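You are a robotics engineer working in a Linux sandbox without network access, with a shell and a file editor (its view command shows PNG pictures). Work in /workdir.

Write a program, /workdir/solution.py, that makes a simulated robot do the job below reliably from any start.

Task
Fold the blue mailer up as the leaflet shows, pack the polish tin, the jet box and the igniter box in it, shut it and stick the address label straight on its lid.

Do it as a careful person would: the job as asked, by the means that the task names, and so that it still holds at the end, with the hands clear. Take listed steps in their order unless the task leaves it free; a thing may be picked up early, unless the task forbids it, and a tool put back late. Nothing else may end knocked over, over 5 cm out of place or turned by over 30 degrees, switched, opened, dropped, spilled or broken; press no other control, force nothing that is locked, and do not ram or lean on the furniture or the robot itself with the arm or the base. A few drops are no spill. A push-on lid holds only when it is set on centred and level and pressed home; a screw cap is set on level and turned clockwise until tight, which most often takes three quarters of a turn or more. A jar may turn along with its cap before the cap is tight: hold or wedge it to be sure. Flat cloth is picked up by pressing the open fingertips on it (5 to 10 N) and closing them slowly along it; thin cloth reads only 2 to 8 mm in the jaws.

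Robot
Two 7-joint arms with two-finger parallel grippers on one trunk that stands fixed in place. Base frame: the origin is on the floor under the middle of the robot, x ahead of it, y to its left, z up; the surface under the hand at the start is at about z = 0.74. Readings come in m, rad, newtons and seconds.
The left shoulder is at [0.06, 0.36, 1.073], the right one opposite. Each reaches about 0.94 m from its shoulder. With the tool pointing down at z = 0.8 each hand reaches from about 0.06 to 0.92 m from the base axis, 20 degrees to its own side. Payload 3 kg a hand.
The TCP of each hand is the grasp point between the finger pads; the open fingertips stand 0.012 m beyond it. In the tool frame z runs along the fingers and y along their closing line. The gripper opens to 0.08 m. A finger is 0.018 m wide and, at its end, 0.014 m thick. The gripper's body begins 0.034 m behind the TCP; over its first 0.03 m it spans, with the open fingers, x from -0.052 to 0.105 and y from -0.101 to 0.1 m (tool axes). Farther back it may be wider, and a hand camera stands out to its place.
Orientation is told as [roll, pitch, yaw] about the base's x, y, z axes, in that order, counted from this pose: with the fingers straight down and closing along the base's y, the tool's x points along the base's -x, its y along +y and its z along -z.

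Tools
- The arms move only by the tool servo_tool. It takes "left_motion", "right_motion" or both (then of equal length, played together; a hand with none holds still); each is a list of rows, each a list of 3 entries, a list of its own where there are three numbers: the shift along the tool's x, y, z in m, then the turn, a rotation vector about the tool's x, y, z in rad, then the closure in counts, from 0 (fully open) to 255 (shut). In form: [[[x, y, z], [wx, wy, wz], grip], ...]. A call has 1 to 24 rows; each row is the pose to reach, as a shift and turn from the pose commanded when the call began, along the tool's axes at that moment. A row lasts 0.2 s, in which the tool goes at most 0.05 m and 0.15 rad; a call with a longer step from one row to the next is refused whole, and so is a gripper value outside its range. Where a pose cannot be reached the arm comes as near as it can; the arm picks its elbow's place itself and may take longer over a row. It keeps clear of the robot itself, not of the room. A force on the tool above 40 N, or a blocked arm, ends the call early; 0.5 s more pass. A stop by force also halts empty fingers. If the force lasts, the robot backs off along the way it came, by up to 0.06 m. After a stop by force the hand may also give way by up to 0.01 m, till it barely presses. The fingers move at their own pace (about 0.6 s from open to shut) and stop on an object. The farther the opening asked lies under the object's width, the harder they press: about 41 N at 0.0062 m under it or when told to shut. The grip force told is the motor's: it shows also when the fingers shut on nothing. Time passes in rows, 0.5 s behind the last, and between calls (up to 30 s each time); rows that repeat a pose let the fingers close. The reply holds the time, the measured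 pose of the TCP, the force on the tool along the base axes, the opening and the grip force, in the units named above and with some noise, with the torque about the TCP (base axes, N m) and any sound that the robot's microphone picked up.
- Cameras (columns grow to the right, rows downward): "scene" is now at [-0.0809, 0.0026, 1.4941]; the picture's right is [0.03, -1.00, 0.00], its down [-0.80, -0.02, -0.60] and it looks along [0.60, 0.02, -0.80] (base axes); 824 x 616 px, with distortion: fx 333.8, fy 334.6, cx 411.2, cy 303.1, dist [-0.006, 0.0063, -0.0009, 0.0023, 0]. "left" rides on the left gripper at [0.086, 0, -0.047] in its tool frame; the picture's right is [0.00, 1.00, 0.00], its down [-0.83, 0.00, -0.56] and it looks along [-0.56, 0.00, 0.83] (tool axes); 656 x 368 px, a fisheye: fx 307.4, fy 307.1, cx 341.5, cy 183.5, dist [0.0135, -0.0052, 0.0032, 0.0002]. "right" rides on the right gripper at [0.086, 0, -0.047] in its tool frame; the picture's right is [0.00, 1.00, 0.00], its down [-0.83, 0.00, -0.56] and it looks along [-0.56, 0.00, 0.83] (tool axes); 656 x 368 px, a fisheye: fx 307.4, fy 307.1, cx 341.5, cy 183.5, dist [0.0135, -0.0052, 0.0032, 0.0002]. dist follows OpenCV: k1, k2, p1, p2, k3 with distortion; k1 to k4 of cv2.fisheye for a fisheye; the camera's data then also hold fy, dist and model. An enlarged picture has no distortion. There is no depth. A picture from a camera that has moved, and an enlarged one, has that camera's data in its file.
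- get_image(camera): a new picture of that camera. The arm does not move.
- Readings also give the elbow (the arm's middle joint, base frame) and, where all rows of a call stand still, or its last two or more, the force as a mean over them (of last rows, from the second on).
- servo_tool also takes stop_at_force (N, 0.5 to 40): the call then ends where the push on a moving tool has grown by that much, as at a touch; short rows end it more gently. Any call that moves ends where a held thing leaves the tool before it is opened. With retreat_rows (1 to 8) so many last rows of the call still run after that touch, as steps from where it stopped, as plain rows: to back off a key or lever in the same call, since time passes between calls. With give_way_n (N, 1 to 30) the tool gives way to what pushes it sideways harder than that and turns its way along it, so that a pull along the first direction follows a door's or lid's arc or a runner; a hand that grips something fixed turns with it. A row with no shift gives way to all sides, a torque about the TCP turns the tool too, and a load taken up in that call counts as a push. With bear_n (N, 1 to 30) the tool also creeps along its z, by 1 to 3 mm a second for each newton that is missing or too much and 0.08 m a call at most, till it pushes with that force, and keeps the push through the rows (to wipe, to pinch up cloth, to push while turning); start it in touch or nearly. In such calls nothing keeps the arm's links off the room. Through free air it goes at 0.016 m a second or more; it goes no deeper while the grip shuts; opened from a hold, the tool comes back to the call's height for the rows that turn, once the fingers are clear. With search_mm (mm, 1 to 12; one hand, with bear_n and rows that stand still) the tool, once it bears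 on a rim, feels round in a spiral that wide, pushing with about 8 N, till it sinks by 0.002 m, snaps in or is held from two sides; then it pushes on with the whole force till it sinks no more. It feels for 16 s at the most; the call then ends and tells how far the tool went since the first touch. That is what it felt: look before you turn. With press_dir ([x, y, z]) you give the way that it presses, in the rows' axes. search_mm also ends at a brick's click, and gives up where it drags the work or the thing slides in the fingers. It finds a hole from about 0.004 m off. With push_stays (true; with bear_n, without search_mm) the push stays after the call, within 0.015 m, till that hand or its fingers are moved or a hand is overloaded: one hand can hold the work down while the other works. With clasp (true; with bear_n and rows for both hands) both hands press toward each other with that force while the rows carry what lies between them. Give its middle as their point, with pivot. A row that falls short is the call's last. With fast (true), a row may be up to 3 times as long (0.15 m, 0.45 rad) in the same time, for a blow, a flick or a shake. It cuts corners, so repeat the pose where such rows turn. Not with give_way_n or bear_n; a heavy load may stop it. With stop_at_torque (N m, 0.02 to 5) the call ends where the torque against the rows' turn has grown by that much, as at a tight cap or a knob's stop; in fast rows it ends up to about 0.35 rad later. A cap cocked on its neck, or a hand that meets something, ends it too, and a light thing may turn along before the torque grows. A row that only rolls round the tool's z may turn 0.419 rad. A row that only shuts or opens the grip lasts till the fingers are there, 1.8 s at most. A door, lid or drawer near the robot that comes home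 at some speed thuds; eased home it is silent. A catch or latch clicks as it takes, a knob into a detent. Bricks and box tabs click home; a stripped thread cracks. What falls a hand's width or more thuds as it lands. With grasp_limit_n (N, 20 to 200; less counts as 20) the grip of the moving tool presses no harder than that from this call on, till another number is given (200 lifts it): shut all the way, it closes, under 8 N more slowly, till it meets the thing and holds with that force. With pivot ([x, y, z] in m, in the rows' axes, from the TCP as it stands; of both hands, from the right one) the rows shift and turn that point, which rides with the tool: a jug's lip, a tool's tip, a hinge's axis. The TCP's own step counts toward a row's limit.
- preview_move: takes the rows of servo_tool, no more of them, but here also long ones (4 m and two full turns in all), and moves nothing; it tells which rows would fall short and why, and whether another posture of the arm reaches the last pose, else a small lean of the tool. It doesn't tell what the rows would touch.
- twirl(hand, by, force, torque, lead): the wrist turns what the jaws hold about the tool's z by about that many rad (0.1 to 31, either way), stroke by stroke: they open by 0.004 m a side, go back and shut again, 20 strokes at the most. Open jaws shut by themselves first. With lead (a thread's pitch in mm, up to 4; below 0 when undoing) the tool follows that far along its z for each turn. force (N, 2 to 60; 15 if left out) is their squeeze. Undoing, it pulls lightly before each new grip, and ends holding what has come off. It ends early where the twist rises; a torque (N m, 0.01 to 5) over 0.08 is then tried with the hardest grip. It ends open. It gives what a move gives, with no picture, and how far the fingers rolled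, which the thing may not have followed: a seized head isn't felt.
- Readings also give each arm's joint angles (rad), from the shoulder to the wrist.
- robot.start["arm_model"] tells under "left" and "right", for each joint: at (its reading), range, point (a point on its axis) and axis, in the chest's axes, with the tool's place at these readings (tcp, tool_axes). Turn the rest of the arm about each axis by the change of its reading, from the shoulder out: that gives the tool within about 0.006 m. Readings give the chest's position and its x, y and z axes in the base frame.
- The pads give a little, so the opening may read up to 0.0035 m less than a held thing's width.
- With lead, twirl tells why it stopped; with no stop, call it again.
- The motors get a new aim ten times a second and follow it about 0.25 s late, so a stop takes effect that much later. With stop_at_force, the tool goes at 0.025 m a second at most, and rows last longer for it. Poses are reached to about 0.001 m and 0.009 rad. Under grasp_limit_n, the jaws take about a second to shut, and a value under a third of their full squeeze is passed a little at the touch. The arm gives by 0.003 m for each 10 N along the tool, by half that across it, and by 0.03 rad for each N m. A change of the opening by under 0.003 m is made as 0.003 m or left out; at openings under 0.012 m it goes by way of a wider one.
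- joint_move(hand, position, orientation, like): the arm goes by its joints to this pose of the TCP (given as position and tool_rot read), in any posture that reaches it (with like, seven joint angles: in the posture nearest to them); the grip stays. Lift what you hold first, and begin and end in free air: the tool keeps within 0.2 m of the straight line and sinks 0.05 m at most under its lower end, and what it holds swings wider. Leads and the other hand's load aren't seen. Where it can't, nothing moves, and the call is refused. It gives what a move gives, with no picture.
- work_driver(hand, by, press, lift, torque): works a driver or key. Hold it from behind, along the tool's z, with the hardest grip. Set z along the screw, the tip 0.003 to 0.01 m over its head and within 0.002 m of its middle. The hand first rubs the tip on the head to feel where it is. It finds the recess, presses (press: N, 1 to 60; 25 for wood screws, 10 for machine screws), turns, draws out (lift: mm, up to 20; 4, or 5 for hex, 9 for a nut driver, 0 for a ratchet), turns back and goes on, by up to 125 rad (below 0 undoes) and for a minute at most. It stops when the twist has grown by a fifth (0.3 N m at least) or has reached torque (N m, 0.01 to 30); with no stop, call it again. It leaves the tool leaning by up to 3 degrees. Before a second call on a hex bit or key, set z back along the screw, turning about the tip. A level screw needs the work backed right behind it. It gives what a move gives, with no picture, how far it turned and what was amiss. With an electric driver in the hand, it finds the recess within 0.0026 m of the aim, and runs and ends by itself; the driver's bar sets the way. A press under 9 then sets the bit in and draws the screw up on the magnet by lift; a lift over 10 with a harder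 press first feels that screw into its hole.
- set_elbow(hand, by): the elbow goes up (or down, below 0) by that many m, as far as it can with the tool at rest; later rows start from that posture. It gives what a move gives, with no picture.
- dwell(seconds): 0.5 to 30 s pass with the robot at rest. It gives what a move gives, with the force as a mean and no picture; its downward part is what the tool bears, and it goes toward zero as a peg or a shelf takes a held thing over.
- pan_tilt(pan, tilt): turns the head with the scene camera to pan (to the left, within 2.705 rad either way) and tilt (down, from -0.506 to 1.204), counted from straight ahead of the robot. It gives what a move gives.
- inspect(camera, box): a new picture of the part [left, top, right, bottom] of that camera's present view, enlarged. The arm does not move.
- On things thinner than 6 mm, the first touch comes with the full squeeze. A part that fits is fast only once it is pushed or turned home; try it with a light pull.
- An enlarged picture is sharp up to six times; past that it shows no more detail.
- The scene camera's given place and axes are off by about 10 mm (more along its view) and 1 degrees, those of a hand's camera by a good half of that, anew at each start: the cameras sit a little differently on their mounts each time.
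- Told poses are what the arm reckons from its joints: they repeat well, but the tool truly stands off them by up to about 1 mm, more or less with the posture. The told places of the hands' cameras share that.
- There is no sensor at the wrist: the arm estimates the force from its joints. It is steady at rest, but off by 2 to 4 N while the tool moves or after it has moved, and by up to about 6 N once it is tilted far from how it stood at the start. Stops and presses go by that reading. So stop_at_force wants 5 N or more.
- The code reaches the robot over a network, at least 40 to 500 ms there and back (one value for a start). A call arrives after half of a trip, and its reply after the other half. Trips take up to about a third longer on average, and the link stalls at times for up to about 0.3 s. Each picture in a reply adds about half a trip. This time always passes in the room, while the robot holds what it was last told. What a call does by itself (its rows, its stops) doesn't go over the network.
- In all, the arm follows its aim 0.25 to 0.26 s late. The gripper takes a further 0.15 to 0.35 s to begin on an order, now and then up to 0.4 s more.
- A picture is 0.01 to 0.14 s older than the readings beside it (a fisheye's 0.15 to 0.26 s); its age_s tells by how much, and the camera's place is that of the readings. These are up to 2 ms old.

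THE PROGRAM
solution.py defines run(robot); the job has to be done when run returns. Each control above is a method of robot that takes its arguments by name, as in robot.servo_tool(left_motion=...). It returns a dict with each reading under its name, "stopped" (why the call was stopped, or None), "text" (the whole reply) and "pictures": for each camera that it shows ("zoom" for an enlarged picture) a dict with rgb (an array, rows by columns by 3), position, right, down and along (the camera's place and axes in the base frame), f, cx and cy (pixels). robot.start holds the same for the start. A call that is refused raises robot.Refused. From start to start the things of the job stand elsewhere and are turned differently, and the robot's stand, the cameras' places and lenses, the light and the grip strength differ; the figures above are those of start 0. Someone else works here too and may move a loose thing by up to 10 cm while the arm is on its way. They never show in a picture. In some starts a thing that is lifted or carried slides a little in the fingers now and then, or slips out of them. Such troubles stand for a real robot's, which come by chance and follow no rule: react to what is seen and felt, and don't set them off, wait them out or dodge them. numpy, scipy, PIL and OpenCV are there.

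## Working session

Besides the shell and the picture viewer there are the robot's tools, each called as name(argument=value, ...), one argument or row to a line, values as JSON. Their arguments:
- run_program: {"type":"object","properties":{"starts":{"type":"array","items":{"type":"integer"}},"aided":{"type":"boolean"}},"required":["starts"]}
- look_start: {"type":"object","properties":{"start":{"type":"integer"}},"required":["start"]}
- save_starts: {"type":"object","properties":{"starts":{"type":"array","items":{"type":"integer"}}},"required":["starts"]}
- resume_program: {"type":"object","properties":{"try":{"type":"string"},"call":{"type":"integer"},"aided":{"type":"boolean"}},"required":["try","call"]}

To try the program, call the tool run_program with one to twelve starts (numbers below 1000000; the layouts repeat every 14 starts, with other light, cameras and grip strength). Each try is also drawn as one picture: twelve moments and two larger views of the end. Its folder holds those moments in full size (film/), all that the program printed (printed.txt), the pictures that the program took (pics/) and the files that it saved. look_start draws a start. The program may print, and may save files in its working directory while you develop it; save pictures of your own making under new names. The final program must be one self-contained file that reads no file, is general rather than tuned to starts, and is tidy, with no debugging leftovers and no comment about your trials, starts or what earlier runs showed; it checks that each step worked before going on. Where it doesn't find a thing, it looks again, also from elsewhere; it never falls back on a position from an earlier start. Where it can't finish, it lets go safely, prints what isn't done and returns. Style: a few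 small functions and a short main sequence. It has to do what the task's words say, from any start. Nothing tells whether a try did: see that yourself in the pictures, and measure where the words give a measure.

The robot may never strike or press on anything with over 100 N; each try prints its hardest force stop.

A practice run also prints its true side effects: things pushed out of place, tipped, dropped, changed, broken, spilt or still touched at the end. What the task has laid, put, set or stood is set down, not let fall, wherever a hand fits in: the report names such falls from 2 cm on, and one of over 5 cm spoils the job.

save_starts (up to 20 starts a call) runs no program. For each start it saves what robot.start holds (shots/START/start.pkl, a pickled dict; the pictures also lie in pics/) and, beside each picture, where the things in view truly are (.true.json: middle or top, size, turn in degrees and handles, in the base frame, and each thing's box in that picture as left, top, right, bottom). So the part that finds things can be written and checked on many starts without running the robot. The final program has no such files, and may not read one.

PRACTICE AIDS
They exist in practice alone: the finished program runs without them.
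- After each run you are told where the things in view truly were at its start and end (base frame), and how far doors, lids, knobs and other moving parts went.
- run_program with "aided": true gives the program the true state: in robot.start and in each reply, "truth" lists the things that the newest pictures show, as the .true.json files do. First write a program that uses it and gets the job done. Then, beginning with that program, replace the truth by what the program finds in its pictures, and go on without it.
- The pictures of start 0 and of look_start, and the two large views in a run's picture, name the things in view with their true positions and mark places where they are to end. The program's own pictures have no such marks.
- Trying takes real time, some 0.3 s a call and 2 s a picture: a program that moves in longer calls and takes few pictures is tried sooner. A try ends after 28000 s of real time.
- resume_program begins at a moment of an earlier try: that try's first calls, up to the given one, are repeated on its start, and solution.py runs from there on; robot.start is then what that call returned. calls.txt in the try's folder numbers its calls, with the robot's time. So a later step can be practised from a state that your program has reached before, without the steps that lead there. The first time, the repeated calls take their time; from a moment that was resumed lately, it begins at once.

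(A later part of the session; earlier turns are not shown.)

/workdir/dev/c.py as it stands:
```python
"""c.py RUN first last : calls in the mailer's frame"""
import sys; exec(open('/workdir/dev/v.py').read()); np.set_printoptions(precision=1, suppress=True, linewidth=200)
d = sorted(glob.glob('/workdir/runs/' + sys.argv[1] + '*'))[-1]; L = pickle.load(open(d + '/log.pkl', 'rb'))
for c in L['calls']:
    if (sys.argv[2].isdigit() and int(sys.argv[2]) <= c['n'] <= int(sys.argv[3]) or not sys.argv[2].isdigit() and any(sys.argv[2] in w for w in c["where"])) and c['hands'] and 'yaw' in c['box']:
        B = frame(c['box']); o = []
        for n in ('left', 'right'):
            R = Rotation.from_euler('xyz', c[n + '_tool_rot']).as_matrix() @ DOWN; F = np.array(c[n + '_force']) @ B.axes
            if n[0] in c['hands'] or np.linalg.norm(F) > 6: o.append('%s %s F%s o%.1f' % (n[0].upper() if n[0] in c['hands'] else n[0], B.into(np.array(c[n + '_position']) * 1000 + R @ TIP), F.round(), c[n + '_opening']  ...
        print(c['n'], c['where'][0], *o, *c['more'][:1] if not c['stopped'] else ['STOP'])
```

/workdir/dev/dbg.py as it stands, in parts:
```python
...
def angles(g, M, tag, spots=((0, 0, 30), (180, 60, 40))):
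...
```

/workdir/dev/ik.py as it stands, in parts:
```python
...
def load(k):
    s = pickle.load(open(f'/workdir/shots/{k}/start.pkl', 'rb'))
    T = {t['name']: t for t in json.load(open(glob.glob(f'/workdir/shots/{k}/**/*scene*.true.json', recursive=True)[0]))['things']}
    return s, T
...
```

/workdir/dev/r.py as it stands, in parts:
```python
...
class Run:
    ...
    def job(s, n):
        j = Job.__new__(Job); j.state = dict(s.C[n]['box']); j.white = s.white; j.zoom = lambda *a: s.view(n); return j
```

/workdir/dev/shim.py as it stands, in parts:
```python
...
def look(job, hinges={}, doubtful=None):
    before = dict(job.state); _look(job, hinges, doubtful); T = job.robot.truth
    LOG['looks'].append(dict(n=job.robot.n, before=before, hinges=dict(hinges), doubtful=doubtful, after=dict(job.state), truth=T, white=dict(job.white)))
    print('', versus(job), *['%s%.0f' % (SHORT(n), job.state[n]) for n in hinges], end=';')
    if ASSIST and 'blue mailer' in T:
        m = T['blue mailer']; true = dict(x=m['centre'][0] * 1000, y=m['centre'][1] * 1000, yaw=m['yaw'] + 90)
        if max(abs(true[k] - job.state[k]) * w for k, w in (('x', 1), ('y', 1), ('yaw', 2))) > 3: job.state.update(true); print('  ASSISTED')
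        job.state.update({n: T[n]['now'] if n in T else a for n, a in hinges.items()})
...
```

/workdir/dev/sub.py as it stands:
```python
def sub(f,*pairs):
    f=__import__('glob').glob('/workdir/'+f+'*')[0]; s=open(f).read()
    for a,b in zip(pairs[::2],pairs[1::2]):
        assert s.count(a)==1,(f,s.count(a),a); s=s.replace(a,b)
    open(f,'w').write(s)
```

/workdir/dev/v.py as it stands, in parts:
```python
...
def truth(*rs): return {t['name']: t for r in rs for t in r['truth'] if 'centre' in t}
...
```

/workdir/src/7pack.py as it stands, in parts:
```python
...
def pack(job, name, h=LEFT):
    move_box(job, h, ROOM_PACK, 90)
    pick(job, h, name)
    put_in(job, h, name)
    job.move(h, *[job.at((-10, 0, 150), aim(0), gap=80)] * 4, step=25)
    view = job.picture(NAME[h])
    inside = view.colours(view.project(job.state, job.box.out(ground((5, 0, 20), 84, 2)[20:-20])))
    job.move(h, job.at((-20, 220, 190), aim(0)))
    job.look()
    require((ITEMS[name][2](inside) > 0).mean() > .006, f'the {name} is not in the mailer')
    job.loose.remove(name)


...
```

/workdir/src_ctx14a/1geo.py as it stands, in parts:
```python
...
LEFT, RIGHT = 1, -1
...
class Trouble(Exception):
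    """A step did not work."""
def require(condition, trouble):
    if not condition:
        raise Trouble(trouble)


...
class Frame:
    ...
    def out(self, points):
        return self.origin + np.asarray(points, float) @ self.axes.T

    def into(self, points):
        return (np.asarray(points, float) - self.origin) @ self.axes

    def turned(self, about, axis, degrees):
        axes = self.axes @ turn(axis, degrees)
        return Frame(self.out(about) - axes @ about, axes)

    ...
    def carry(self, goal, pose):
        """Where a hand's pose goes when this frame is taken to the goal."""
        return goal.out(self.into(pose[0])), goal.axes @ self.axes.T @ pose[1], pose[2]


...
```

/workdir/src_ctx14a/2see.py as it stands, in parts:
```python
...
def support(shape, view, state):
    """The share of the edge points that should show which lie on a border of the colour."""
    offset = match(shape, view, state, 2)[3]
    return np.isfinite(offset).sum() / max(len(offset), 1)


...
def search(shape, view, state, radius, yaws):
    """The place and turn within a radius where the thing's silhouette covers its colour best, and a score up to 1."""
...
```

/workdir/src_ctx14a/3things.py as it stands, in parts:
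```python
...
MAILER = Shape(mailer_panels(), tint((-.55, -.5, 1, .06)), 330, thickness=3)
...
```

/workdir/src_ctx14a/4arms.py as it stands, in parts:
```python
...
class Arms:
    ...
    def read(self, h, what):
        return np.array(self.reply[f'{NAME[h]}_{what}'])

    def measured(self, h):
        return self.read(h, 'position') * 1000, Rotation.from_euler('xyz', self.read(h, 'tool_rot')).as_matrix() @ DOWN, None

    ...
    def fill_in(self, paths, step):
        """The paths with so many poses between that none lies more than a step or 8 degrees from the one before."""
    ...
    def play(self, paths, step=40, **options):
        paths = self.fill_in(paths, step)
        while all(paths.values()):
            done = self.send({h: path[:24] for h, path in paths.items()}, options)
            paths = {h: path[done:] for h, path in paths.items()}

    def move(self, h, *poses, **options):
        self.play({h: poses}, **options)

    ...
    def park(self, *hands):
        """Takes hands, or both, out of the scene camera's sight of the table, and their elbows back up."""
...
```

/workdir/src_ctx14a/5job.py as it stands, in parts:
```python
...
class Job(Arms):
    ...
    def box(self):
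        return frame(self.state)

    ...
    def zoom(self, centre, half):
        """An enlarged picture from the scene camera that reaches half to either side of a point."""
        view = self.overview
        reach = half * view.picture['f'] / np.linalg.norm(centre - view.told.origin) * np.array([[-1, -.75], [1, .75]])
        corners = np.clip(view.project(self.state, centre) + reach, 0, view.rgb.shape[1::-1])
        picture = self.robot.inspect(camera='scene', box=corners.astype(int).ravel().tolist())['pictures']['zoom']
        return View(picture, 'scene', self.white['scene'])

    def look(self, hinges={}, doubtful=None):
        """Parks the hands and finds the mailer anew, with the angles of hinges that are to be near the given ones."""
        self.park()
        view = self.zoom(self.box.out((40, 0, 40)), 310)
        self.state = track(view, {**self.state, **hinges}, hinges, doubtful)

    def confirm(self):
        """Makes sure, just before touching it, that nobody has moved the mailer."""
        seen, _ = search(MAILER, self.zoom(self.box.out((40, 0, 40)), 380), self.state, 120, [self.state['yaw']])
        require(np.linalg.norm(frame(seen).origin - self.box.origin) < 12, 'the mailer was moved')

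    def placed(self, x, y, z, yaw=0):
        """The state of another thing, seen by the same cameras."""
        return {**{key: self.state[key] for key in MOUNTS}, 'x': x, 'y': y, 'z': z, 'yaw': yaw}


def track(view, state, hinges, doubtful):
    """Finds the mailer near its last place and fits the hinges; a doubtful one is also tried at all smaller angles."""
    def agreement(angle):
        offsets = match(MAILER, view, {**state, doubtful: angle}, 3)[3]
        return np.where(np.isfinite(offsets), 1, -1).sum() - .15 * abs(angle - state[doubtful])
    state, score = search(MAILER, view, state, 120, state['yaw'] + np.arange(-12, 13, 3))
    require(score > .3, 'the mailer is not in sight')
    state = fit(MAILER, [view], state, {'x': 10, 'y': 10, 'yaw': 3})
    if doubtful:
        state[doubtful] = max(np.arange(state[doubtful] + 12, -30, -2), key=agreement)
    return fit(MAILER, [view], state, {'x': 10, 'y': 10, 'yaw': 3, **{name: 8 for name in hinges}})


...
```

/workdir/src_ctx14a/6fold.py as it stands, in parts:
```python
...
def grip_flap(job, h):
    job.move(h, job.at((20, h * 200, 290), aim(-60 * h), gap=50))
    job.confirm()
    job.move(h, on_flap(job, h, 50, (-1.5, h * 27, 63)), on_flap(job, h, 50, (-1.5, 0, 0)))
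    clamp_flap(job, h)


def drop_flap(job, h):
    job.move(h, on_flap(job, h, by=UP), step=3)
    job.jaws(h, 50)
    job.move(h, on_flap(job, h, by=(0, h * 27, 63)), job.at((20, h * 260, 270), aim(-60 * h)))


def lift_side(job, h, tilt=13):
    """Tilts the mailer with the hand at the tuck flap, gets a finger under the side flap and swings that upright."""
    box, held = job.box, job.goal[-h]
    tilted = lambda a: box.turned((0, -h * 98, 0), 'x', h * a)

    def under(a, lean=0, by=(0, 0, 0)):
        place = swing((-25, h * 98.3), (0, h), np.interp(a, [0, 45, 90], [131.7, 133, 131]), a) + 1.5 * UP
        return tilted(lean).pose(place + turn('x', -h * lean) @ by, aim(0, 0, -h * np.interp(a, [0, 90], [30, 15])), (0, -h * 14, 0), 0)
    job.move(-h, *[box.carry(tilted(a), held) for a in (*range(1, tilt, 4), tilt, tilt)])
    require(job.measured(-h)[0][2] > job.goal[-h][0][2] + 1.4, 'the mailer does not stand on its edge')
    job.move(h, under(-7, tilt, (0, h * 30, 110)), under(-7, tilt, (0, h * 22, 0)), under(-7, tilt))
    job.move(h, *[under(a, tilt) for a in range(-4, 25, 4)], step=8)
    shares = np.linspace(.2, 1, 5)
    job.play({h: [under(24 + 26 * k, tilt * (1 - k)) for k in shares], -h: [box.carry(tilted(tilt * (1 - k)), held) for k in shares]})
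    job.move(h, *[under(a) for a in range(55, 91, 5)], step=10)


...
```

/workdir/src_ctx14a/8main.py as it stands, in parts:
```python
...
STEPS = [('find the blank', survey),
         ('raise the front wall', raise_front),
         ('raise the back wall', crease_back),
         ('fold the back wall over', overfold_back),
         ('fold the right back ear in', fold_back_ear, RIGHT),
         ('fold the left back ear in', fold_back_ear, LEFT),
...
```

```bash
cd /workdir; python3 dev/c.py 126 185 192; python3 dev/c.py 126 lift_side;  python3 dev/c.py 126 clamp_flap; python3 - <<'E'
import pickle,glob,numpy as np
for d in sorted(glob.glob('/workdir/runs/12[146]*')+glob.glob('/workdir/runs/11[05]*')):
    L=pickle.load(open(d+'/log.pkl','rb'))['calls']; out=[]
    for a,b,z in zip(L[1:],L[2:],L):
        if a['where'] and a['where'][0].startswith('lift_side') and not z['where'][0].startswith('lift_side'):
            n='left' if a['hands']==['l'] else 'right'; h=1 if n=='left' else -1
            g=b['goal'][h][0][2] if b['hands'] else np.nan
            out.append('%s dz %.1f Fz %.0f (before %.0f) grip %.0f o%.1f'%(n[0],a[n+'_position'][2]*1000-g,a[n+'_force'][2],z[n+'_force'][2],a[n+'_grip_force'],a[n+'_opening']*1000))
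    print(d.split('/')[-1],*out,sep=' | ')
E
```

```text
186 grip_flap:773 L [ 19.7 199.9 289.3] F[ 1.  1. -1.] o50.0
188 grip_flap:775 L [ 60.1  48.6 206.6] F[0. 2. 1.] o50.0
189 clamp_flap:758 L [ 60.1  48.  206.3] F[0. 3. 0.] o2.7
190 clamp_flap:759 L [ 60.6  47.9 206.4] F[0. 3. 6.] o2.7
191 lift_side:793 L [ 60.   95.4 208.9] F[ 1.  1. -0.] o2.7
167 lift_side:793 R [ 63.4 -94.4 212.7] F[2. 2. 7.] o2.7
168 lift_side:795 L [-24.1 234.4  44.2] F[1. 3. 1.] o0.0 r [ 63.2 -94.4 212.7] F[-0.  2.  6.] o2.7
169 lift_side:796 L [-23.6 210.2 110.8] F[-0.  2. -1.] o0.0 r [ 63.3 -94.9 212.7] F[0. 0. 7.] o2.7
170 lift_side:798 L [-23.7 191.9  87.7] F[0. 3. 1.] o0.0 R [ 63.9 -49.3 206.8] F[ 0. -2.  8.] o2.7
171 lift_side:799 L [-24.5 109.1 117.5] F[ 1.  2. -0.] o0.0
191 lift_side:793 L [ 60.   95.4 208.9] F[ 1.  1. -0.] o2.7
163 clamp_flap:758 l [  5.6 214.3   3.4] F[-7.  5. 24.] o79.9 R [ 62.4 -48.9 206.9] F[0. 0. 1.] o2.7
164 clamp_flap:759 l [  5.6 214.2   3.4] F[-7.  5. 24.] o79.9 R [ 62.6 -49.  206.7] F[-0.  0.  8.] o2.7
189 clamp_flap:758 L [ 60.1  48.  206.3] F[0. 3. 0.] o2.7
190 clamp_flap:759 L [ 60.6  47.9 206.4] F[0. 3. 6.] o2.7
110_start25 | r dz 4.1 Fz 9 (before 6) grip 43 o2.5 | l dz 1.5 Fz 4 (before 5) grip 42 o2.6
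110_start27 | r dz 4.3 Fz 8 (before 8) grip 44 o2.7 | l dz 2.6 Fz 8 (before 6) grip 44 o2.7
110_start28 | r dz 2.2 Fz 5 (before 5) grip 29 o2.8 | l dz 4.4 Fz 4 (before 6) grip 29 o2.8
115_start29 | r dz 4.0 Fz 11 (before 10) grip 39 o2.7 | l dz 2.5 Fz 6 (before 5) grip 39 o2.7
115_start30 | r dz 4.0 Fz 10 (before 9) grip 34 o2.7 | l dz 4.3 Fz 7 (before 7) grip 34 o2.7
115_start31 | r dz 4.6 Fz 10 (before 6) grip 26 o2.7 | l dz 4.6 Fz 7 (before 4) grip 26 o2.7
115_start32 | r dz 2.9 Fz 6 (before 5) grip 24 o2.6 | l dz 4.0 Fz 6 (before 5) grip 24 o2.6
115_start33 | r dz 3.8 Fz 8 (before 7) grip 25 o2.7 | l dz 3.7 Fz 5 (before 6) grip 24 o2.7
115_start34 | r dz 4.5 Fz 5 (before 6) grip 33 o2.6 | l dz 4.8 Fz 8 (before 8) grip 34 o2.6
121_start35 | r dz 3.7 Fz 7 (before 8) grip 34 o2.7 | l dz 4.7 Fz 8 (before 7) grip 35 o2.7
121_start36 | r dz 3.5 Fz 8 (before 8) grip 37 o2.7 | l dz 3.1 Fz 8 (before 7) grip 38 o2.7
121_start37 | r dz 2.3 Fz 3 (before 4) grip 23 o2.6 | l dz 4.5 Fz 5 (before 7) grip 23 o2.9
121_start38 | r dz 3.6 Fz 8 (before 7) grip 24 o2.6 | l dz 3.1 Fz 6 (before 6) grip 24 o2.6
121_start39 | r dz 3.0 Fz 6 (before 4) grip 25 o2.6 | l dz 4.1 Fz 5 (before 6) grip 25 o2.6
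121_start40
121_start41 | r dz 3.6 Fz 5 (before 5) grip 20 o2.7 | l dz 4.4 Fz 6 (before 7) grip 20 o2.7
121_start42 | r dz 3.0 Fz 4 (before 3) grip 36 o2.5 | l dz 4.3 Fz 4 (before 7) grip 36 o2.5
124_start40 | r dz 2.9 Fz 7 (before 8) grip 28 o2.7 | l dz 3.6 Fz 6 (before 10) grip 28 o2.7
126_start55 | r dz 3.1 Fz 7 (before 7) grip 29 o2.7 | l dz nan Fz -0 (before 6) grip 29 o2.7
```

```bash
cd /workdir; sed -n '318,341p' runs/125_start55/calls.txt | tr '\n' ';'; ls runs/125_start55/pics/*.png | tail -14 | xargs -n1 basename | tr '\n' ' '; python3 dev/c.py 124 shut | cut -c1-150; python3 - <<'E'
import glob,cv2,numpy as np
f=sorted(glob.glob('/workdir/runs/125_start55/pics/*zoom.png'))
cv2.imwrite('/workdir/a.png',np.hstack([cv2.resize(cv2.imread(x),(560,420)) for x in (f[-10],f[-2])]))
E
```

```text
318 624.9 s servo_tool;319 629.3 s servo_tool;320 631.9 s servo_tool;321 633.2 s servo_tool;322 634.2 s servo_tool;323 635.8 s servo_tool;324 638.0 s servo_tool;325 639.7 s servo_tool;326 642.1 s servo_tool;327 644.9 s servo_tool;328 646.5 s servo_tool;329 649.9 s servo_tool;330 651.1 s servo_tool;331 652.2 s servo_tool;332 653.3 s servo_tool;333 655.6 s servo_tool;334 656.6 s servo_tool;335 657.6 s servo_tool;336 661.1 s servo_tool;337 662.8 s joint_move;338 663.8 s servo_tool;339 665.8 s servo_tool;340 666.8 s servo_tool;341 669.3 s servo_tool;334_left.png 339_zoom.png 340_zoom.png 342_zoom.png 358_zoom.png 360_zoom.png 391_zoom.png 393_zoom.png 404_zoom.png 406_zoom.png 416_zoom.png 418_zoom.png 428_zoom.png 431_zoom.png 334 grip_flap:773 L [ 20.2 199.7 290. ] F[-0. -1. -0.] o50.3
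336 grip_flap:775 L [ 60.   48.5 207.5] F[-1. -1.  3.] o50.3
337 clamp_flap:758 L [ 60.1  48.3 207. ] F[-1. -0.  2.] o2.7
338 clamp_flap:759 L [ 60.3  48.2 207.1] F[-1. -0.  8.] o2.7
339 squeeze_wing:966 l [ 60.4  48.2 207.1] F[-1. -2.  8.] o2.7 R [ 110.6 -125.7  146.1] F[ 2. -2.  2.] o49.6
340 squeeze_wing:967 l [ 60.9  48.5 206.9] F[-1.  0.  6.] o2.7 R [ 62.5 -65.9 146.2] F[ 1. -3.  2.] o49.6
341 squeeze_wing:968 l [ 60.6  48.1 206.8] F[-1. -0.  6.] o2.7 R [ 58.2 -63.1 146.3] F[ 1. -1.  2.] o7.5
342 squeeze_wing:969 R [ 60.2 -62.9 146.4] F[ 1. -2.  3.] o5.8
343 drop_flap:780 L [ 61.7  48.4 207.4] F[-1. -0. -0.] o2.7
344 drop_flap:781 L [ 61.8  48.7 208.4] F[-1. -0.  0.] o50.0
345 drop_flap:782 L [ 20.3 260.7 270.1] F[-0.  1.  1.] o50.0
346 shut:1018 R [ 20.3 -62.4 135.3] F[ 4. -1.  3.] o5.4
347 fold_tuck:1007 L [ 36.7   9.9 197.4] F[2. 2. 0.] o77.9
348 fold_tuck:1008 L [ 11.9  10.1 137.5] F[-2. -0.  4.] o78.5
349 fold_tuck:1009 L [  4.2  10.5 137. ] F[1. 1. 7.] o53.7
350 free_wing:975 l [  4.   10.4 136.6] F[0. 1. 7.] o53.4 R [   4.7 -107.6  126.5] F[ 1. -1.  2.] o50.7
351 free_wing:976 l [  3.7  10.6 136.4] F[1. 1. 6.] o53.4 R [   5.3 -153.1  196.1] F[ 2. -1.  1.] o50.7
352 free_wing:977 R [  39.7 -260.1  229.4] F[2. 1. 1.] o50.7
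353 shut:1021 L [-27.1   9.7  85.1] F[1. 3. 4.] o53.7
354 shut:1022 L [-45.7  10.6  74.2] F[2. 0. 4.] o79.2
355 shut:1022 L [-46.   10.3  68.6] F[2. 0. 4.] o79.2
356 shut:1023 L [-45.5  10.2  64.3] F[0. 1. 8.] o78.9
357 shut:1025 L [-46.3  10.  111.7] F[0. 1. 1.] o79.2
358 park:421 L [-18.8 353.3 308.2] F[ 1.  1. -0.] o79.2 R [ -87.7 -424.3  308. ] F[1. 1. 1.] o50.7
```

View /workdir/a.png

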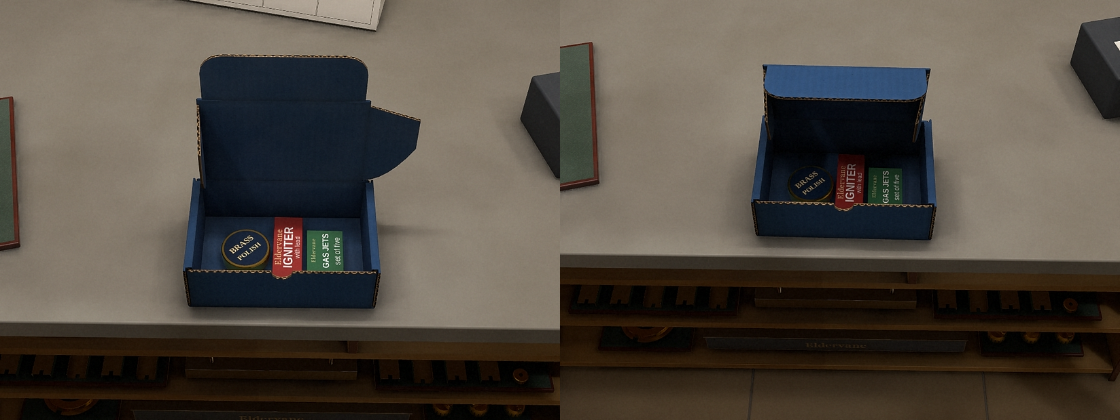

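```bash
cd /workdir; grep -l "was moved" runs/*/printed.txt; cat dev/k.py | head -20; python3 - <<'E'
exec(open('dev/sub.py').read())
sub('src/4',"""        paths = self.fill_in(paths, step)
        while all(paths.values()):
""","""        while all(paths.values()):
            paths = self.fill_in(paths, step)
""")
sub('src/5','''        self.park()
        view = self.zoom(self.box.out((40, 0, 40)), 310)
        self.state = track(view, {**self.state, **hinges}, hinges, doubtful)
''','''        self.park()
        view = self.zoom(self.box.out((40, 0, 40)), 310)
        state, score = search(MAILER, view, {**self.state, **hinges}, 120, self.state['yaw'] + np.arange(-12, 13, 3))
        require(score > .3, 'the mailer is not in sight')
        self.state = track(view, state, hinges, doubtful)

    def look_again(self):
        """Finds the mailer after trouble, when it may lie turned and its lid may lean at any angle."""
        self.park()
        view, hinge = self.zoom(self.box.out((40, 0, 40)), 380), 'lid' if 'tuck flap' in self.state else 'back wall'
        yaws = self.state['yaw'] + np.arange(-40, 41, 5)
        states = [track(view, search(MAILER, view, {**self.state, hinge: a}, 150, yaws)[0], [hinge]) for a in range(0, 91, 15)]
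        self.state = max(states, key=lambda state: support(MAILER, view, state))
        self.look()
''','''def track(view, state, hinges, doubtful):
    """Finds the mailer near its last place and fits the hinges; a doubtful one is also tried at all smaller angles."""''',
'''def track(view, state, hinges, doubtful=None):
    """Fits the mailer's place and these hinges to a view; a doubtful one is also tried at all smaller angles."""''',
'''    state, score = search(MAILER, view, state, 120, state['yaw'] + np.arange(-12, 13, 3))
    require(score > .3, 'the mailer is not in sight')
''','')
sub('src/8',"job.look()","job.look_again()")
E
cat > dev/la.py <<'E'
exec(open('/workdir/dev/r.py').read()); import time
from multiprocessing import Pool
def one(a):
    r=Run(a[0]); L=r.L['looks'][a[1]]; j=r.job(L['n']); j.state={**L['after'],'yaw':L['after']['yaw']+17,'x':L['after']['x']+50}; j.park=j.look=lambda *a:None
    t=time.time(); j.look_again(); h='lid' if 'tuck flap' in j.state else 'back wall'
    return '%s %d %s %.0f/%.0f d%s s%.2f %.0fs'%(a[0],L['n'],h[0],j.state[h],L['after'].get(h,0),np.array([j.state[k]-L['after'][k] for k in ('x','y','yaw')]).round(1),support(MAILER,r.view(L['n']),j.state),time.time()-t)
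jobs=[(p,i) for p in sys.argv[1:] for i in range(len(Run(p).L['looks']))]
with Pool(2) as P: print(*P.map(one,jobs),sep='\n')
E
OMP_NUM_THREADS=1 python3 dev/la.py 121_start36
```

```text
runs/092_start15/printed.txt
runs/092_start22/printed.txt
runs/121_start40/printed.txt
runs/123_start40/printed.txt
runs/125_start55/printed.txt
import sys, time; exec(open('/workdir/dev/r.py').read()); bad = 0; tot = 0; t0 = time.time()
for d in sum([sorted(glob.glob('runs/' + p + '*')) for p in sys.argv[1:]], []):
    R = Run(d[5:])
    for n in R.pc:
        w = R.C[n]['where'][0].split(':')[0]; T = R.C[n]['truth'] or {}
        if w not in ('find', 'approach', 'view_from_above', 'clearest') or any('survey' in x for x in R.C[n]['where']): continue
        j = R.job(n); v = R.view(n); wide = w == 'clearest' or w == 'find' and R.C[n - 1]['where'][0][:4] not in ('find', 'view') 
        for name in THINGS:
            t = T.get(name if name != 'label' else 'address label')
            if not t: continue
            c = np.array(t['centre']) * 1000
            if name != 'label' and c[1] < 130 or not wide and np.abs(v.project(j.state, c) / v.rgb.shape[1::-1] - .5).max() > .2: continue
            s = spot(j, name, v, None if wide else j.placed(*(c + (9, 9, 8 * (name != 'label'))))); tot += 1
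            if not s or np.hypot(s['x'] - c[0], s['y'] - c[1]) > 25 or s['pitch']: print(d[5:], n, w, name, c, t['tilt'], s and [round(s[k]) for k in ('x', 'y', 'yaw', 'pitch')])
print(tot, time.time() - t0)
121_start36 37 b -0/0 d[ 0. -0. -0.] s0.81 4s
121_start36 64 b 26/26 d[-0.  0. -0.] s0.76 4s
121_start36 78 b 61/61 d[0. 0. 0.] s0.81 4s
121_start36 93 b 44/44 d[ 0. -0. -0.] s0.80 4s
121_start36 108 b 44/44 d[-0. -0.  0.] s0.76 4s
121_start36 122 b 44/44 d[-0.  0. -0.] s0.81 4s
121_start36 137 b 44/44 d[-0.  0.  0.] s0.81 3s
121_start36 152 b 44/44 d[-0.  0.  0.] s0.80 3s
121_start36 181 b 90/90 d[-0.  0.  0.] s0.75 3s
121_start36 194 b 90/90 d[-0.2 -0.   0.1] s0.77 4s
121_start36 216 b 90/90 d[-0. -0. -0.] s0.73 3s
121_start36 241 b 90/90 d[ 0.  0. -0.] s0.75 3s
121_start36 265 b 90/90 d[0. 0. 0.] s0.74 3s
121_start36 288 b 90/90 d[0. 0. 0.] s0.74 3s
121_start36 301 b 91/90 d[ 0.1  0.1 -0. ] s0.75 3s
121_start36 318 b 90/90 d[-0. -0. -0.] s0.68 4s
121_start36 345 l 42/91 d[ 0.3 -0.2 -0. ] s0.66 3s
121_start36 387 l 98/91 d[0. 0. 0.] s0.68 3s
```

```bash
cd /workdir; python3 - <<'E'
exec(open('dev/sub.py').read())
sub('src/5','''        view, hinge = self.zoom(self.box.out((40, 0, 40)), 380), 'lid' if 'tuck flap' in self.state else 'back wall'
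        yaws = self.state['yaw'] + np.arange(-40, 41, 5)
        states = [track(view, search(MAILER, view, {**self.state, hinge: a}, 150, yaws)[0], [hinge]) for a in range(0, 91, 15)]
        self.state = max(states, key=lambda state: support(MAILER, view, state))
''','''        view, yaws = self.zoom(self.box.out((40, 0, 40)), 380), self.state['yaw'] + np.arange(-40, 41, 5)
        guesses = [search(MAILER, view, {**self.state, 'back wall': a}, 150, yaws)[0] for a in range(0, 91, 15)]
        self.state = max((track(view, guess, ['back wall']) for guess in guesses), key=lambda state: support(MAILER, view, state))
''')
sub('src/6',"""    require(job.measured(-h)[0][2] > job.goal[-h][0][2] + 1.4, 'the mailer does not stand on its edge')
""","""    if job.measured(-h)[0][2] < job.goal[-h][0][2] + 1.4:
        job.move(-h, held, step=10)
        raise Trouble('the mailer does not stand on its edge')
""")
E
sed -i "s/h='lid' if 'tuck flap' in j.state else 'back wall'/h='back wall'/" dev/la.py; OMP_NUM_THREADS=1 python3 dev/la.py 121_start38 | tail -4; ./build resume=126:10 tries upto=10
```

```text
121_start38 319 b 90/90 d[ 0.2 -0.  -0. ] s0.75 4s
121_start38 336 b 90/90 d[-0. -0. -0.] s0.70 4s
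121_start38 363 b 91/90 d[ 0.3 -0.2 -0.1] s0.68 4s
121_start38 405 b 91/90 d[ 0.2  0.  -0. ] s0.68 4s
resume 126_start55 call 184
```

resume_program(
  try="126_start55",
  call=184,
  aided=true,
)

```text
start 55: the program ran to its end; ended at 491 s after 56 calls; force stops 0; side effects: none; picture: runs/127_start55/film.png
truly, at the start (base frame, m): blue mailer middle [0.572, 0.024, 0.741], turned -91.0 degrees; polish tin middle [0.691, 0.408, 0.757], turned -75.0 degrees; blue mailer inside top [0.576, 0.024, 0.743], turned -91.0 degrees; jet box middle [0.549, 0.408, 0.757], turned -84.0 degrees; igniter box middle [0.613, 0.388, 0.757], turned -79.0 degrees; address label middle [0.66, -0.385, 0.815], turned -76.0 degrees; spares board middle [0.621, 0.39, 0.744], turned -75.0 degrees; blue mailer left inner wall middle [0.576, 0.223, 0.741], turned to 0.0 degrees (shut 90.0, open 0.0); blue mailer left wall top middle [0.576, 0.189, 0.741], turned to 0.0 degrees (shut 90.0, open 0.0); blue mailer right back ear middle [0.662, -0.1, 0.741], turned to 0.0 degrees (shut 90.0, open 0.0); blue mailer right outer wall middle [0.57, -0.106, 0.741], turned to 0.0 degrees (shut 90.0, open 0.0); blue mailer right wall top middle [0.569, -0.141, 0.741], turned to 0.0 degrees (shut 90.0, open 0.0); blue mailer left front ear middle [0.483, 0.148, 0.741], turned to -0.0 degrees (shut 90.0, open 0.0); blue mailer left outer wall middle [0.575, 0.154, 0.741], turned to 0.0 degrees (shut 90.0, open 0.0); blue mailer right inner wall middle [0.569, -0.175, 0.741], turned to 0.0 degrees (shut 90.0, open 0.0); blue mailer right lid wing middle [0.756, -0.09, 0.741], turned to 0.0 degrees (shut 90.0, open 0.0)
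truly, at the end (base frame, m): blue mailer middle [0.516, -0.001, 0.741], turned -90.0 degrees; polish tin middle [0.691, 0.408, 0.757], turned -75.0 degrees; blue mailer inside top [0.52, -0.001, 0.743], turned -90.0 degrees; jet box middle [0.549, 0.408, 0.757], turned -84.0 degrees; igniter box middle [0.613, 0.388, 0.757], turned -79.0 degrees; address label middle [0.66, -0.385, 0.815], turned -76.0 degrees; spares board middle [0.621, 0.39, 0.744], turned -75.0 degrees; blue mailer right lid wing middle [0.577, -0.111, 0.865], turned to 0.0 degrees (shut 90.0, open 0.0); blue mailer left lid wing middle [0.576, 0.11, 0.865], turned to 0.4 degrees (shut 90.0, open 0.0); label feeder middle [0.695, -0.377, 0.777], turned -76.0 degrees; blue mailer right wall top middle [0.516, -0.096, 0.805], turned to 89.0 degrees (shut 90.0, open 0.0); blue mailer left wall top middle [0.515, 0.094, 0.805], turned to 89.1 degrees (shut 90.0, open 0.0); blue mailer right front ear middle [0.482, -0.096, 0.772], turned to 89.5 degrees (shut 90.0, open 0.0); blue mailer right outer wall middle [0.516, -0.1, 0.773], turned to 89.6 degrees (shut 90.0, open 0.0); blue mailer left front ear middle [0.481, 0.094, 0.772], turned to 89.5 degrees (shut 90.0, open 0.0); blue mailer left outer wall middle [0.515, 0.098, 0.773], turned to 89.6 degrees (shut 90.0, open 0.0)
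truly, parts that move: blue mailer left inner wall turns from 90 (shut) to 0 (open) degrees: 0 at the start, 0 to 109.9 on the way, 90.2 at the end; blue mailer left wall top turns from 90 (shut) to 0 (open) degrees: 0 at the start, -0.4 to 95.8 on the way, 89.1 at the end; blue mailer right back ear turns from 90 (shut) to 0 (open) degrees: 0 at the start, 0 to 171.8 on the way, 89.5 at the end; blue mailer right outer wall turns from 90 (shut) to 0 (open) degrees: 0 at the start, 0 to 90.4 on the way, 89.6 at the end; blue mailer right wall top turns from 90 (shut) to 0 (open) degrees: 0 at the start, -0.9 to 98.3 on the way, 89 at the end; blue mailer left front ear turns from 90 (shut) to 0 (open) degrees: -0 at the start, -39.5 to 169.1 on the way, 89.5 at the end; blue mailer left outer wall turns from 90 (shut) to 0 (open) degrees: 0 at the start, -0.1 to 90.3 on the way, 89.6 at the end; blue mailer right inner wall turns from 90 (shut) to 0 (open) degrees: 0 at the start, 0 to 105.4 on the way, 90.4 at the end
 #10@184Trouble: the mailer does not stand on its edge
 (528 -11 0) ; (513 -1 0) ; (518 -1 0) ERR 2.3 0.0 z-0.2 y0.1  BW91;The mailer is folded, packed, shut and labelled.
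```

```bash
cd /workdir; python3 dev/c.py 127 184 215 | grep -E "clamp|lift_side" | cut -c1-130; cat > dev/x1.py <<'E'
def exp(job, h=RIGHT):
    grip_flap(job, -h)
    box, held = job.box, job.goal[-h]
    tilted = lambda a: box.turned((0, -h * 98, 0), 'x', h * a)
    for a in (0, 1, 3, 5, 9, 13):
        job.move(-h, *[box.carry(tilted(a), held)] * 2)
        job.zoom(job.box.out((0, 0, 30)), 250); m = job.robot.truth['blue mailer']
        print(a, job.box.into(np.array(m['centre']) * 1000).round(1), m.get('tilt'), (job.read(-h, 'force') @ box.axes).round(1), (job.read(-h, 'moment') @ box.axes).round(2), box.into(job.measured(-h)[0]).round(1) - box.into(job.goal[-h][0]).round(1))
    job.move(-h, held, step=10); drop_flap(job, -h)
STEPS[10] = ('x', exp)
E
./build resume=126:10 upto=10 extra=dev/x1.py
```

```text
189 clamp_flap:766 L [ 60.1  49.1 206.7] F[ 0.  2. -1.] o2.7
190 clamp_flap:767 L [ 60.2  49.1 206.7] F[0. 1. 7.] o2.7
191 lift_side:801 L [ 60.1  95.8 209. ] F[-0.  0.  0.] o2.7
192 lift_side:803 L [ 61.4  49.2 206.7] F[-1.  6.  4.] o2.7
209 clamp_flap:766 L [ 60.2  48.4 206.2] F[-0.  2. -0.] o2.7
210 clamp_flap:767 L [ 60.8  48.4 206.2] F[-1.  2.  7.] o2.7
resume 126_start55 call 184
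```

resume_program(
  try="126_start55",
  call=184,
  aided=true,
)

```text
start 55: the program ran to its end; ended at 408 s after 21 calls; force stops 0; side effects: none; picture: runs/128_start55/film.png
truly, at the start (base frame, m): blue mailer middle [0.572, 0.024, 0.741], turned -91.0 degrees; polish tin middle [0.691, 0.408, 0.757], turned -75.0 degrees; blue mailer inside top [0.576, 0.024, 0.743], turned -91.0 degrees; jet box middle [0.549, 0.408, 0.757], turned -84.0 degrees; igniter box middle [0.613, 0.388, 0.757], turned -79.0 degrees; address label middle [0.66, -0.385, 0.815], turned -76.0 degrees; spares board middle [0.621, 0.39, 0.744], turned -75.0 degrees; blue mailer left inner wall middle [0.576, 0.223, 0.741], turned to 0.0 degrees (shut 90.0, open 0.0); blue mailer left wall top middle [0.576, 0.189, 0.741], turned to 0.0 degrees (shut 90.0, open 0.0); blue mailer right back ear middle [0.662, -0.1, 0.741], turned to 0.0 degrees (shut 90.0, open 0.0); blue mailer right outer wall middle [0.57, -0.106, 0.741], turned to 0.0 degrees (shut 90.0, open 0.0); blue mailer right wall top middle [0.569, -0.141, 0.741], turned to 0.0 degrees (shut 90.0, open 0.0); blue mailer left front ear middle [0.483, 0.148, 0.741], turned to -0.0 degrees (shut 90.0, open 0.0); blue mailer left outer wall middle [0.575, 0.154, 0.741], turned to 0.0 degrees (shut 90.0, open 0.0); blue mailer right inner wall middle [0.569, -0.175, 0.741], turned to 0.0 degrees (shut 90.0, open 0.0); blue mailer right lid wing middle [0.756, -0.09, 0.741], turned to 0.0 degrees (shut 90.0, open 0.0)
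truly, at the end (base frame, m): blue mailer middle [0.526, -0.002, 0.741], turned -89.0 degrees; polish tin middle [0.691, 0.408, 0.757], turned -75.0 degrees; blue mailer inside top [0.53, -0.002, 0.743], turned -89.0 degrees; jet box middle [0.549, 0.408, 0.757], turned -84.0 degrees; igniter box middle [0.613, 0.388, 0.757], turned -79.0 degrees; address label middle [0.66, -0.385, 0.815], turned -76.0 degrees; blue mailer left lid wing middle [0.589, 0.109, 0.865], turned to 0.5 degrees (shut 90.0, open 0.0); blue mailer tuck flap middle [0.591, -0.002, 0.952], turned to -0.2 degrees (shut 90.0, open 0.0); blue mailer left wall top middle [0.525, 0.093, 0.805], turned to 89.4 degrees (shut 90.0, open 0.0); blue mailer left outer wall middle [0.525, 0.096, 0.773], turned to 89.5 degrees (shut 90.0, open 0.0); blue mailer left back ear middle [0.56, 0.093, 0.773], turned to 89.5 degrees (shut 90.0, open 0.0); blue mailer left inner wall middle [0.525, 0.089, 0.774], turned to 89.9 degrees (shut 90.0, open 0.0); blue mailer left front ear middle [0.49, 0.093, 0.773], turned to 89.5 degrees (shut 90.0, open 0.0); blue mailer lid middle [0.59, -0.002, 0.864], turned to 1.8 degrees (shut 90.0, open 0.0); spares board middle [0.621, 0.39, 0.744], turned -75.0 degrees; blue mailer back wall middle [0.589, -0.002, 0.773], turned to 87.9 degrees (shut 90.0, open 0.0)
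truly, parts that move: blue mailer left inner wall turns from 90 (shut) to 0 (open) degrees: 0 at the start, 0 to 89.9 on the way, 89.9 at the end; blue mailer left wall top turns from 90 (shut) to 0 (open) degrees: 0 at the start, 0 to 89.4 on the way, 89.4 at the end; blue mailer right back ear turns from 90 (shut) to 0 (open) degrees: 0 at the start, 0 to 0 on the way, 0 at the end; blue mailer right outer wall turns from 90 (shut) to 0 (open) degrees: 0 at the start, 0 to 0.3 on the way, 0.3 at the end; blue mailer right wall top turns from 90 (shut) to 0 (open) degrees: 0 at the start, -0.3 to 0 on the way, -0.3 at the end; blue mailer left front ear turns from 90 (shut) to 0 (open) degrees: -0 at the start, -0 to 89.5 on the way, 89.5 at the end; blue mailer left outer wall turns from 90 (shut) to 0 (open) degrees: 0 at the start, 0 to 89.5 on the way, 89.5 at the end; blue mailer right inner wall turns from 90 (shut) to 0 (open) degrees: 0 at the start, 0 to 0.8 on the way, 0.8 at the end
 #10@1840 [-3.1  1.1  2.2] 0 [0.7 1.7 6.5] [-0.02  0.01 -0.35] [0.7 0.2 3.2]
1 [-3.1  1.1  3.2] 1 [-0.7 -1.   7.8] [ 0.09 -0.34 -0.29] [-0.1  0.3  3.3]
3 [-3.1  1.1  6.2] 3 [ 0.4 -1.2  7.6] [ 0.14 -0.27 -0.29] [0.1 0.2 2.9]
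5 [-3.1  2.1  9.2] 5 [-1.2 -0.1  5.5] [-0.01 -0.4  -0.22] [ 0.6 -0.4  2.8]
9 [-3.1  2.1 17.2] 9 [-1.3 -0.5  7.8] [-0.09 -0.6  -0.07] [1.  0.7 3. ]
13 [-3.1  4.1 23.2] 13 [0.4 0.4 8.3] [-0.24 -0.38 -0.2 ] [0.7 0.9 3.3]
The mailer is folded, packed, shut and labelled.
```

```bash
cd /workdir; cat > dev/x1.py <<'E'
def exp(job, h=RIGHT):
    for angles in ((1, 2, 3, 4.5, 6, 8, 10, 12, 13, 13), (1, 5, 9, 13, 13)) * 3:
        grip_flap(job, -h)
        box, held = job.box, job.goal[-h]
        tilted = lambda a: box.turned((0, -h * 98, 0), 'x', h * a)
        job.move(-h, *[box.carry(tilted(a), held) for a in angles])
        job.zoom(job.box.out((0, 0, 30)), 250); m = job.robot.truth['blue mailer']
        print(len(angles), job.box.into(np.array(m['centre']) * 1000).round(1), m.get('tilt'), (job.read(-h, 'force') @ box.axes).round(1), box.into(job.measured(-h)[0]).round(1) - box.into(job.goal[-h][0]).round(1))
        job.move(-h, *[box.carry(tilted(a), held) for a in angles[::-1]], held); drop_flap(job, -h); job.look()
STEPS[10] = ('x', exp)
E
./build resume=126:10 upto=10 extra=dev/x1.py
```

```text
resume 126_start55 call 184
```

resume_program(
  try="126_start55",
  call=184,
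  aided=true,
)

```text
start 55: the program ran to its end; ended at 500 s after 78 calls; force stops 0; side effects: none; picture: runs/129_start55/film.png
truly, at the start (base frame, m): blue mailer middle [0.572, 0.024, 0.741], turned -91.0 degrees; polish tin middle [0.691, 0.408, 0.757], turned -75.0 degrees; blue mailer inside top [0.576, 0.024, 0.743], turned -91.0 degrees; jet box middle [0.549, 0.408, 0.757], turned -84.0 degrees; igniter box middle [0.613, 0.388, 0.757], turned -79.0 degrees; address label middle [0.66, -0.385, 0.815], turned -76.0 degrees; spares board middle [0.621, 0.39, 0.744], turned -75.0 degrees; blue mailer left inner wall middle [0.576, 0.223, 0.741], turned to 0.0 degrees (shut 90.0, open 0.0); blue mailer left wall top middle [0.576, 0.189, 0.741], turned to 0.0 degrees (shut 90.0, open 0.0); blue mailer right back ear middle [0.662, -0.1, 0.741], turned to 0.0 degrees (shut 90.0, open 0.0); blue mailer right outer wall middle [0.57, -0.106, 0.741], turned to 0.0 degrees (shut 90.0, open 0.0); blue mailer right wall top middle [0.569, -0.141, 0.741], turned to 0.0 degrees (shut 90.0, open 0.0); blue mailer left front ear middle [0.483, 0.148, 0.741], turned to -0.0 degrees (shut 90.0, open 0.0); blue mailer left outer wall middle [0.575, 0.154, 0.741], turned to 0.0 degrees (shut 90.0, open 0.0); blue mailer right inner wall middle [0.569, -0.175, 0.741], turned to 0.0 degrees (shut 90.0, open 0.0); blue mailer right lid wing middle [0.756, -0.09, 0.741], turned to 0.0 degrees (shut 90.0, open 0.0)
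truly, at the end (base frame, m): blue mailer middle [0.535, -0.002, 0.741], turned -90.0 degrees; polish tin middle [0.691, 0.408, 0.757], turned -75.0 degrees; blue mailer inside top [0.539, -0.002, 0.743], turned -90.0 degrees; jet box middle [0.549, 0.408, 0.757], turned -84.0 degrees; igniter box middle [0.613, 0.388, 0.757], turned -79.0 degrees; address label middle [0.66, -0.385, 0.815], turned -76.0 degrees; spares board middle [0.621, 0.39, 0.744], turned -75.0 degrees; blue mailer right lid wing middle [0.599, -0.112, 0.865], turned to 0.0 degrees (shut 90.0, open 0.0); blue mailer left lid wing middle [0.597, 0.109, 0.865], turned to 0.5 degrees (shut 90.0, open 0.0); label feeder middle [0.695, -0.377, 0.777], turned -76.0 degrees; blue mailer right inner wall middle [0.536, -0.201, 0.742], turned to 0.7 degrees (shut 90.0, open 0.0); blue mailer right wall top middle [0.536, -0.166, 0.742], turned to -0.3 degrees (shut 90.0, open 0.0); blue mailer left wall top middle [0.534, 0.094, 0.805], turned to 89.4 degrees (shut 90.0, open 0.0); blue mailer right front ear middle [0.5, -0.097, 0.773], turned to 89.9 degrees (shut 90.0, open 0.0); blue mailer left front ear middle [0.499, 0.093, 0.773], turned to 89.5 degrees (shut 90.0, open 0.0); blue mailer left outer wall middle [0.534, 0.097, 0.773], turned to 89.5 degrees (shut 90.0, open 0.0)
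truly, parts that move: blue mailer left inner wall turns from 90 (shut) to 0 (open) degrees: 0 at the start, 0 to 90 on the way, 90 at the end; blue mailer left wall top turns from 90 (shut) to 0 (open) degrees: 0 at the start, 0 to 89.4 on the way, 89.4 at the end; blue mailer right back ear turns from 90 (shut) to 0 (open) degrees: 0 at the start, 0 to 0 on the way, 0 at the end; blue mailer right outer wall turns from 90 (shut) to 0 (open) degrees: 0 at the start, 0 to 0.3 on the way, 0 at the end; blue mailer right wall top turns from 90 (shut) to 0 (open) degrees: 0 at the start, -0.3 to 0 on the way, -0.3 at the end; blue mailer left front ear turns from 90 (shut) to 0 (open) degrees: -0 at the start, -0 to 89.5 on the way, 89.5 at the end; blue mailer left outer wall turns from 90 (shut) to 0 (open) degrees: 0 at the start, 0 to 89.5 on the way, 89.5 at the end; blue mailer right inner wall turns from 90 (shut) to 0 (open) degrees: 0 at the start, 0 to 0.8 on the way, 0.7 at the end
 #10@18410 [-3.1  3.1 23.2] 13 [ 0.6 -0.4  7. ] [ 0.1 -0.1  2.6]
 (529 -2 0) ERR 3.2 -0.0 z-0.2 y-0.6 ;5 [-2.2  3.  23.2] 13 [-0.1 -0.3  5.8] [ 0.5 -0.8  2.5]
  ERR 3.2 0.0 z-0.2 y0.3 ;10 [-3.2  3.  23.2] 13 [ 0.2 -1.5  5.9] [0.5 0.  2.9]
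  ERR 2.6 0.0 z-0.2 y-0.6 ;5 [-2.6  3.  23.2] 13 [-0.2  0.5  6.9] [0.5 0.1 1.8]
  ;10 [-3.2  3.1 23.2] 13 [ 1.  -0.   9.2] [0.9 0.3 2.6]
  ERR 3.0 -0.3 z-0.2 y0.3 ;5 [-3.   3.3 23.2] 13 [ 1.  -1.   5.8] [0.1 0.4 2.5]
  ERR 2.3 0.0 z-0.2 y0.2 ;The mailer is folded, packed, shut and labelled.
```

```bash
cd /workdir; python3 - <<'E'
exec(open('dev/sub.py').read())
sub('src/6',"(*range(1, tilt, 4), tilt, tilt)","(*range(1, tilt), tilt, tilt)","job.goal[-h][0][2] + 1.4","job.goal[-h][0][2] + 1")
E
./build tries
```

```text
(no output)
```

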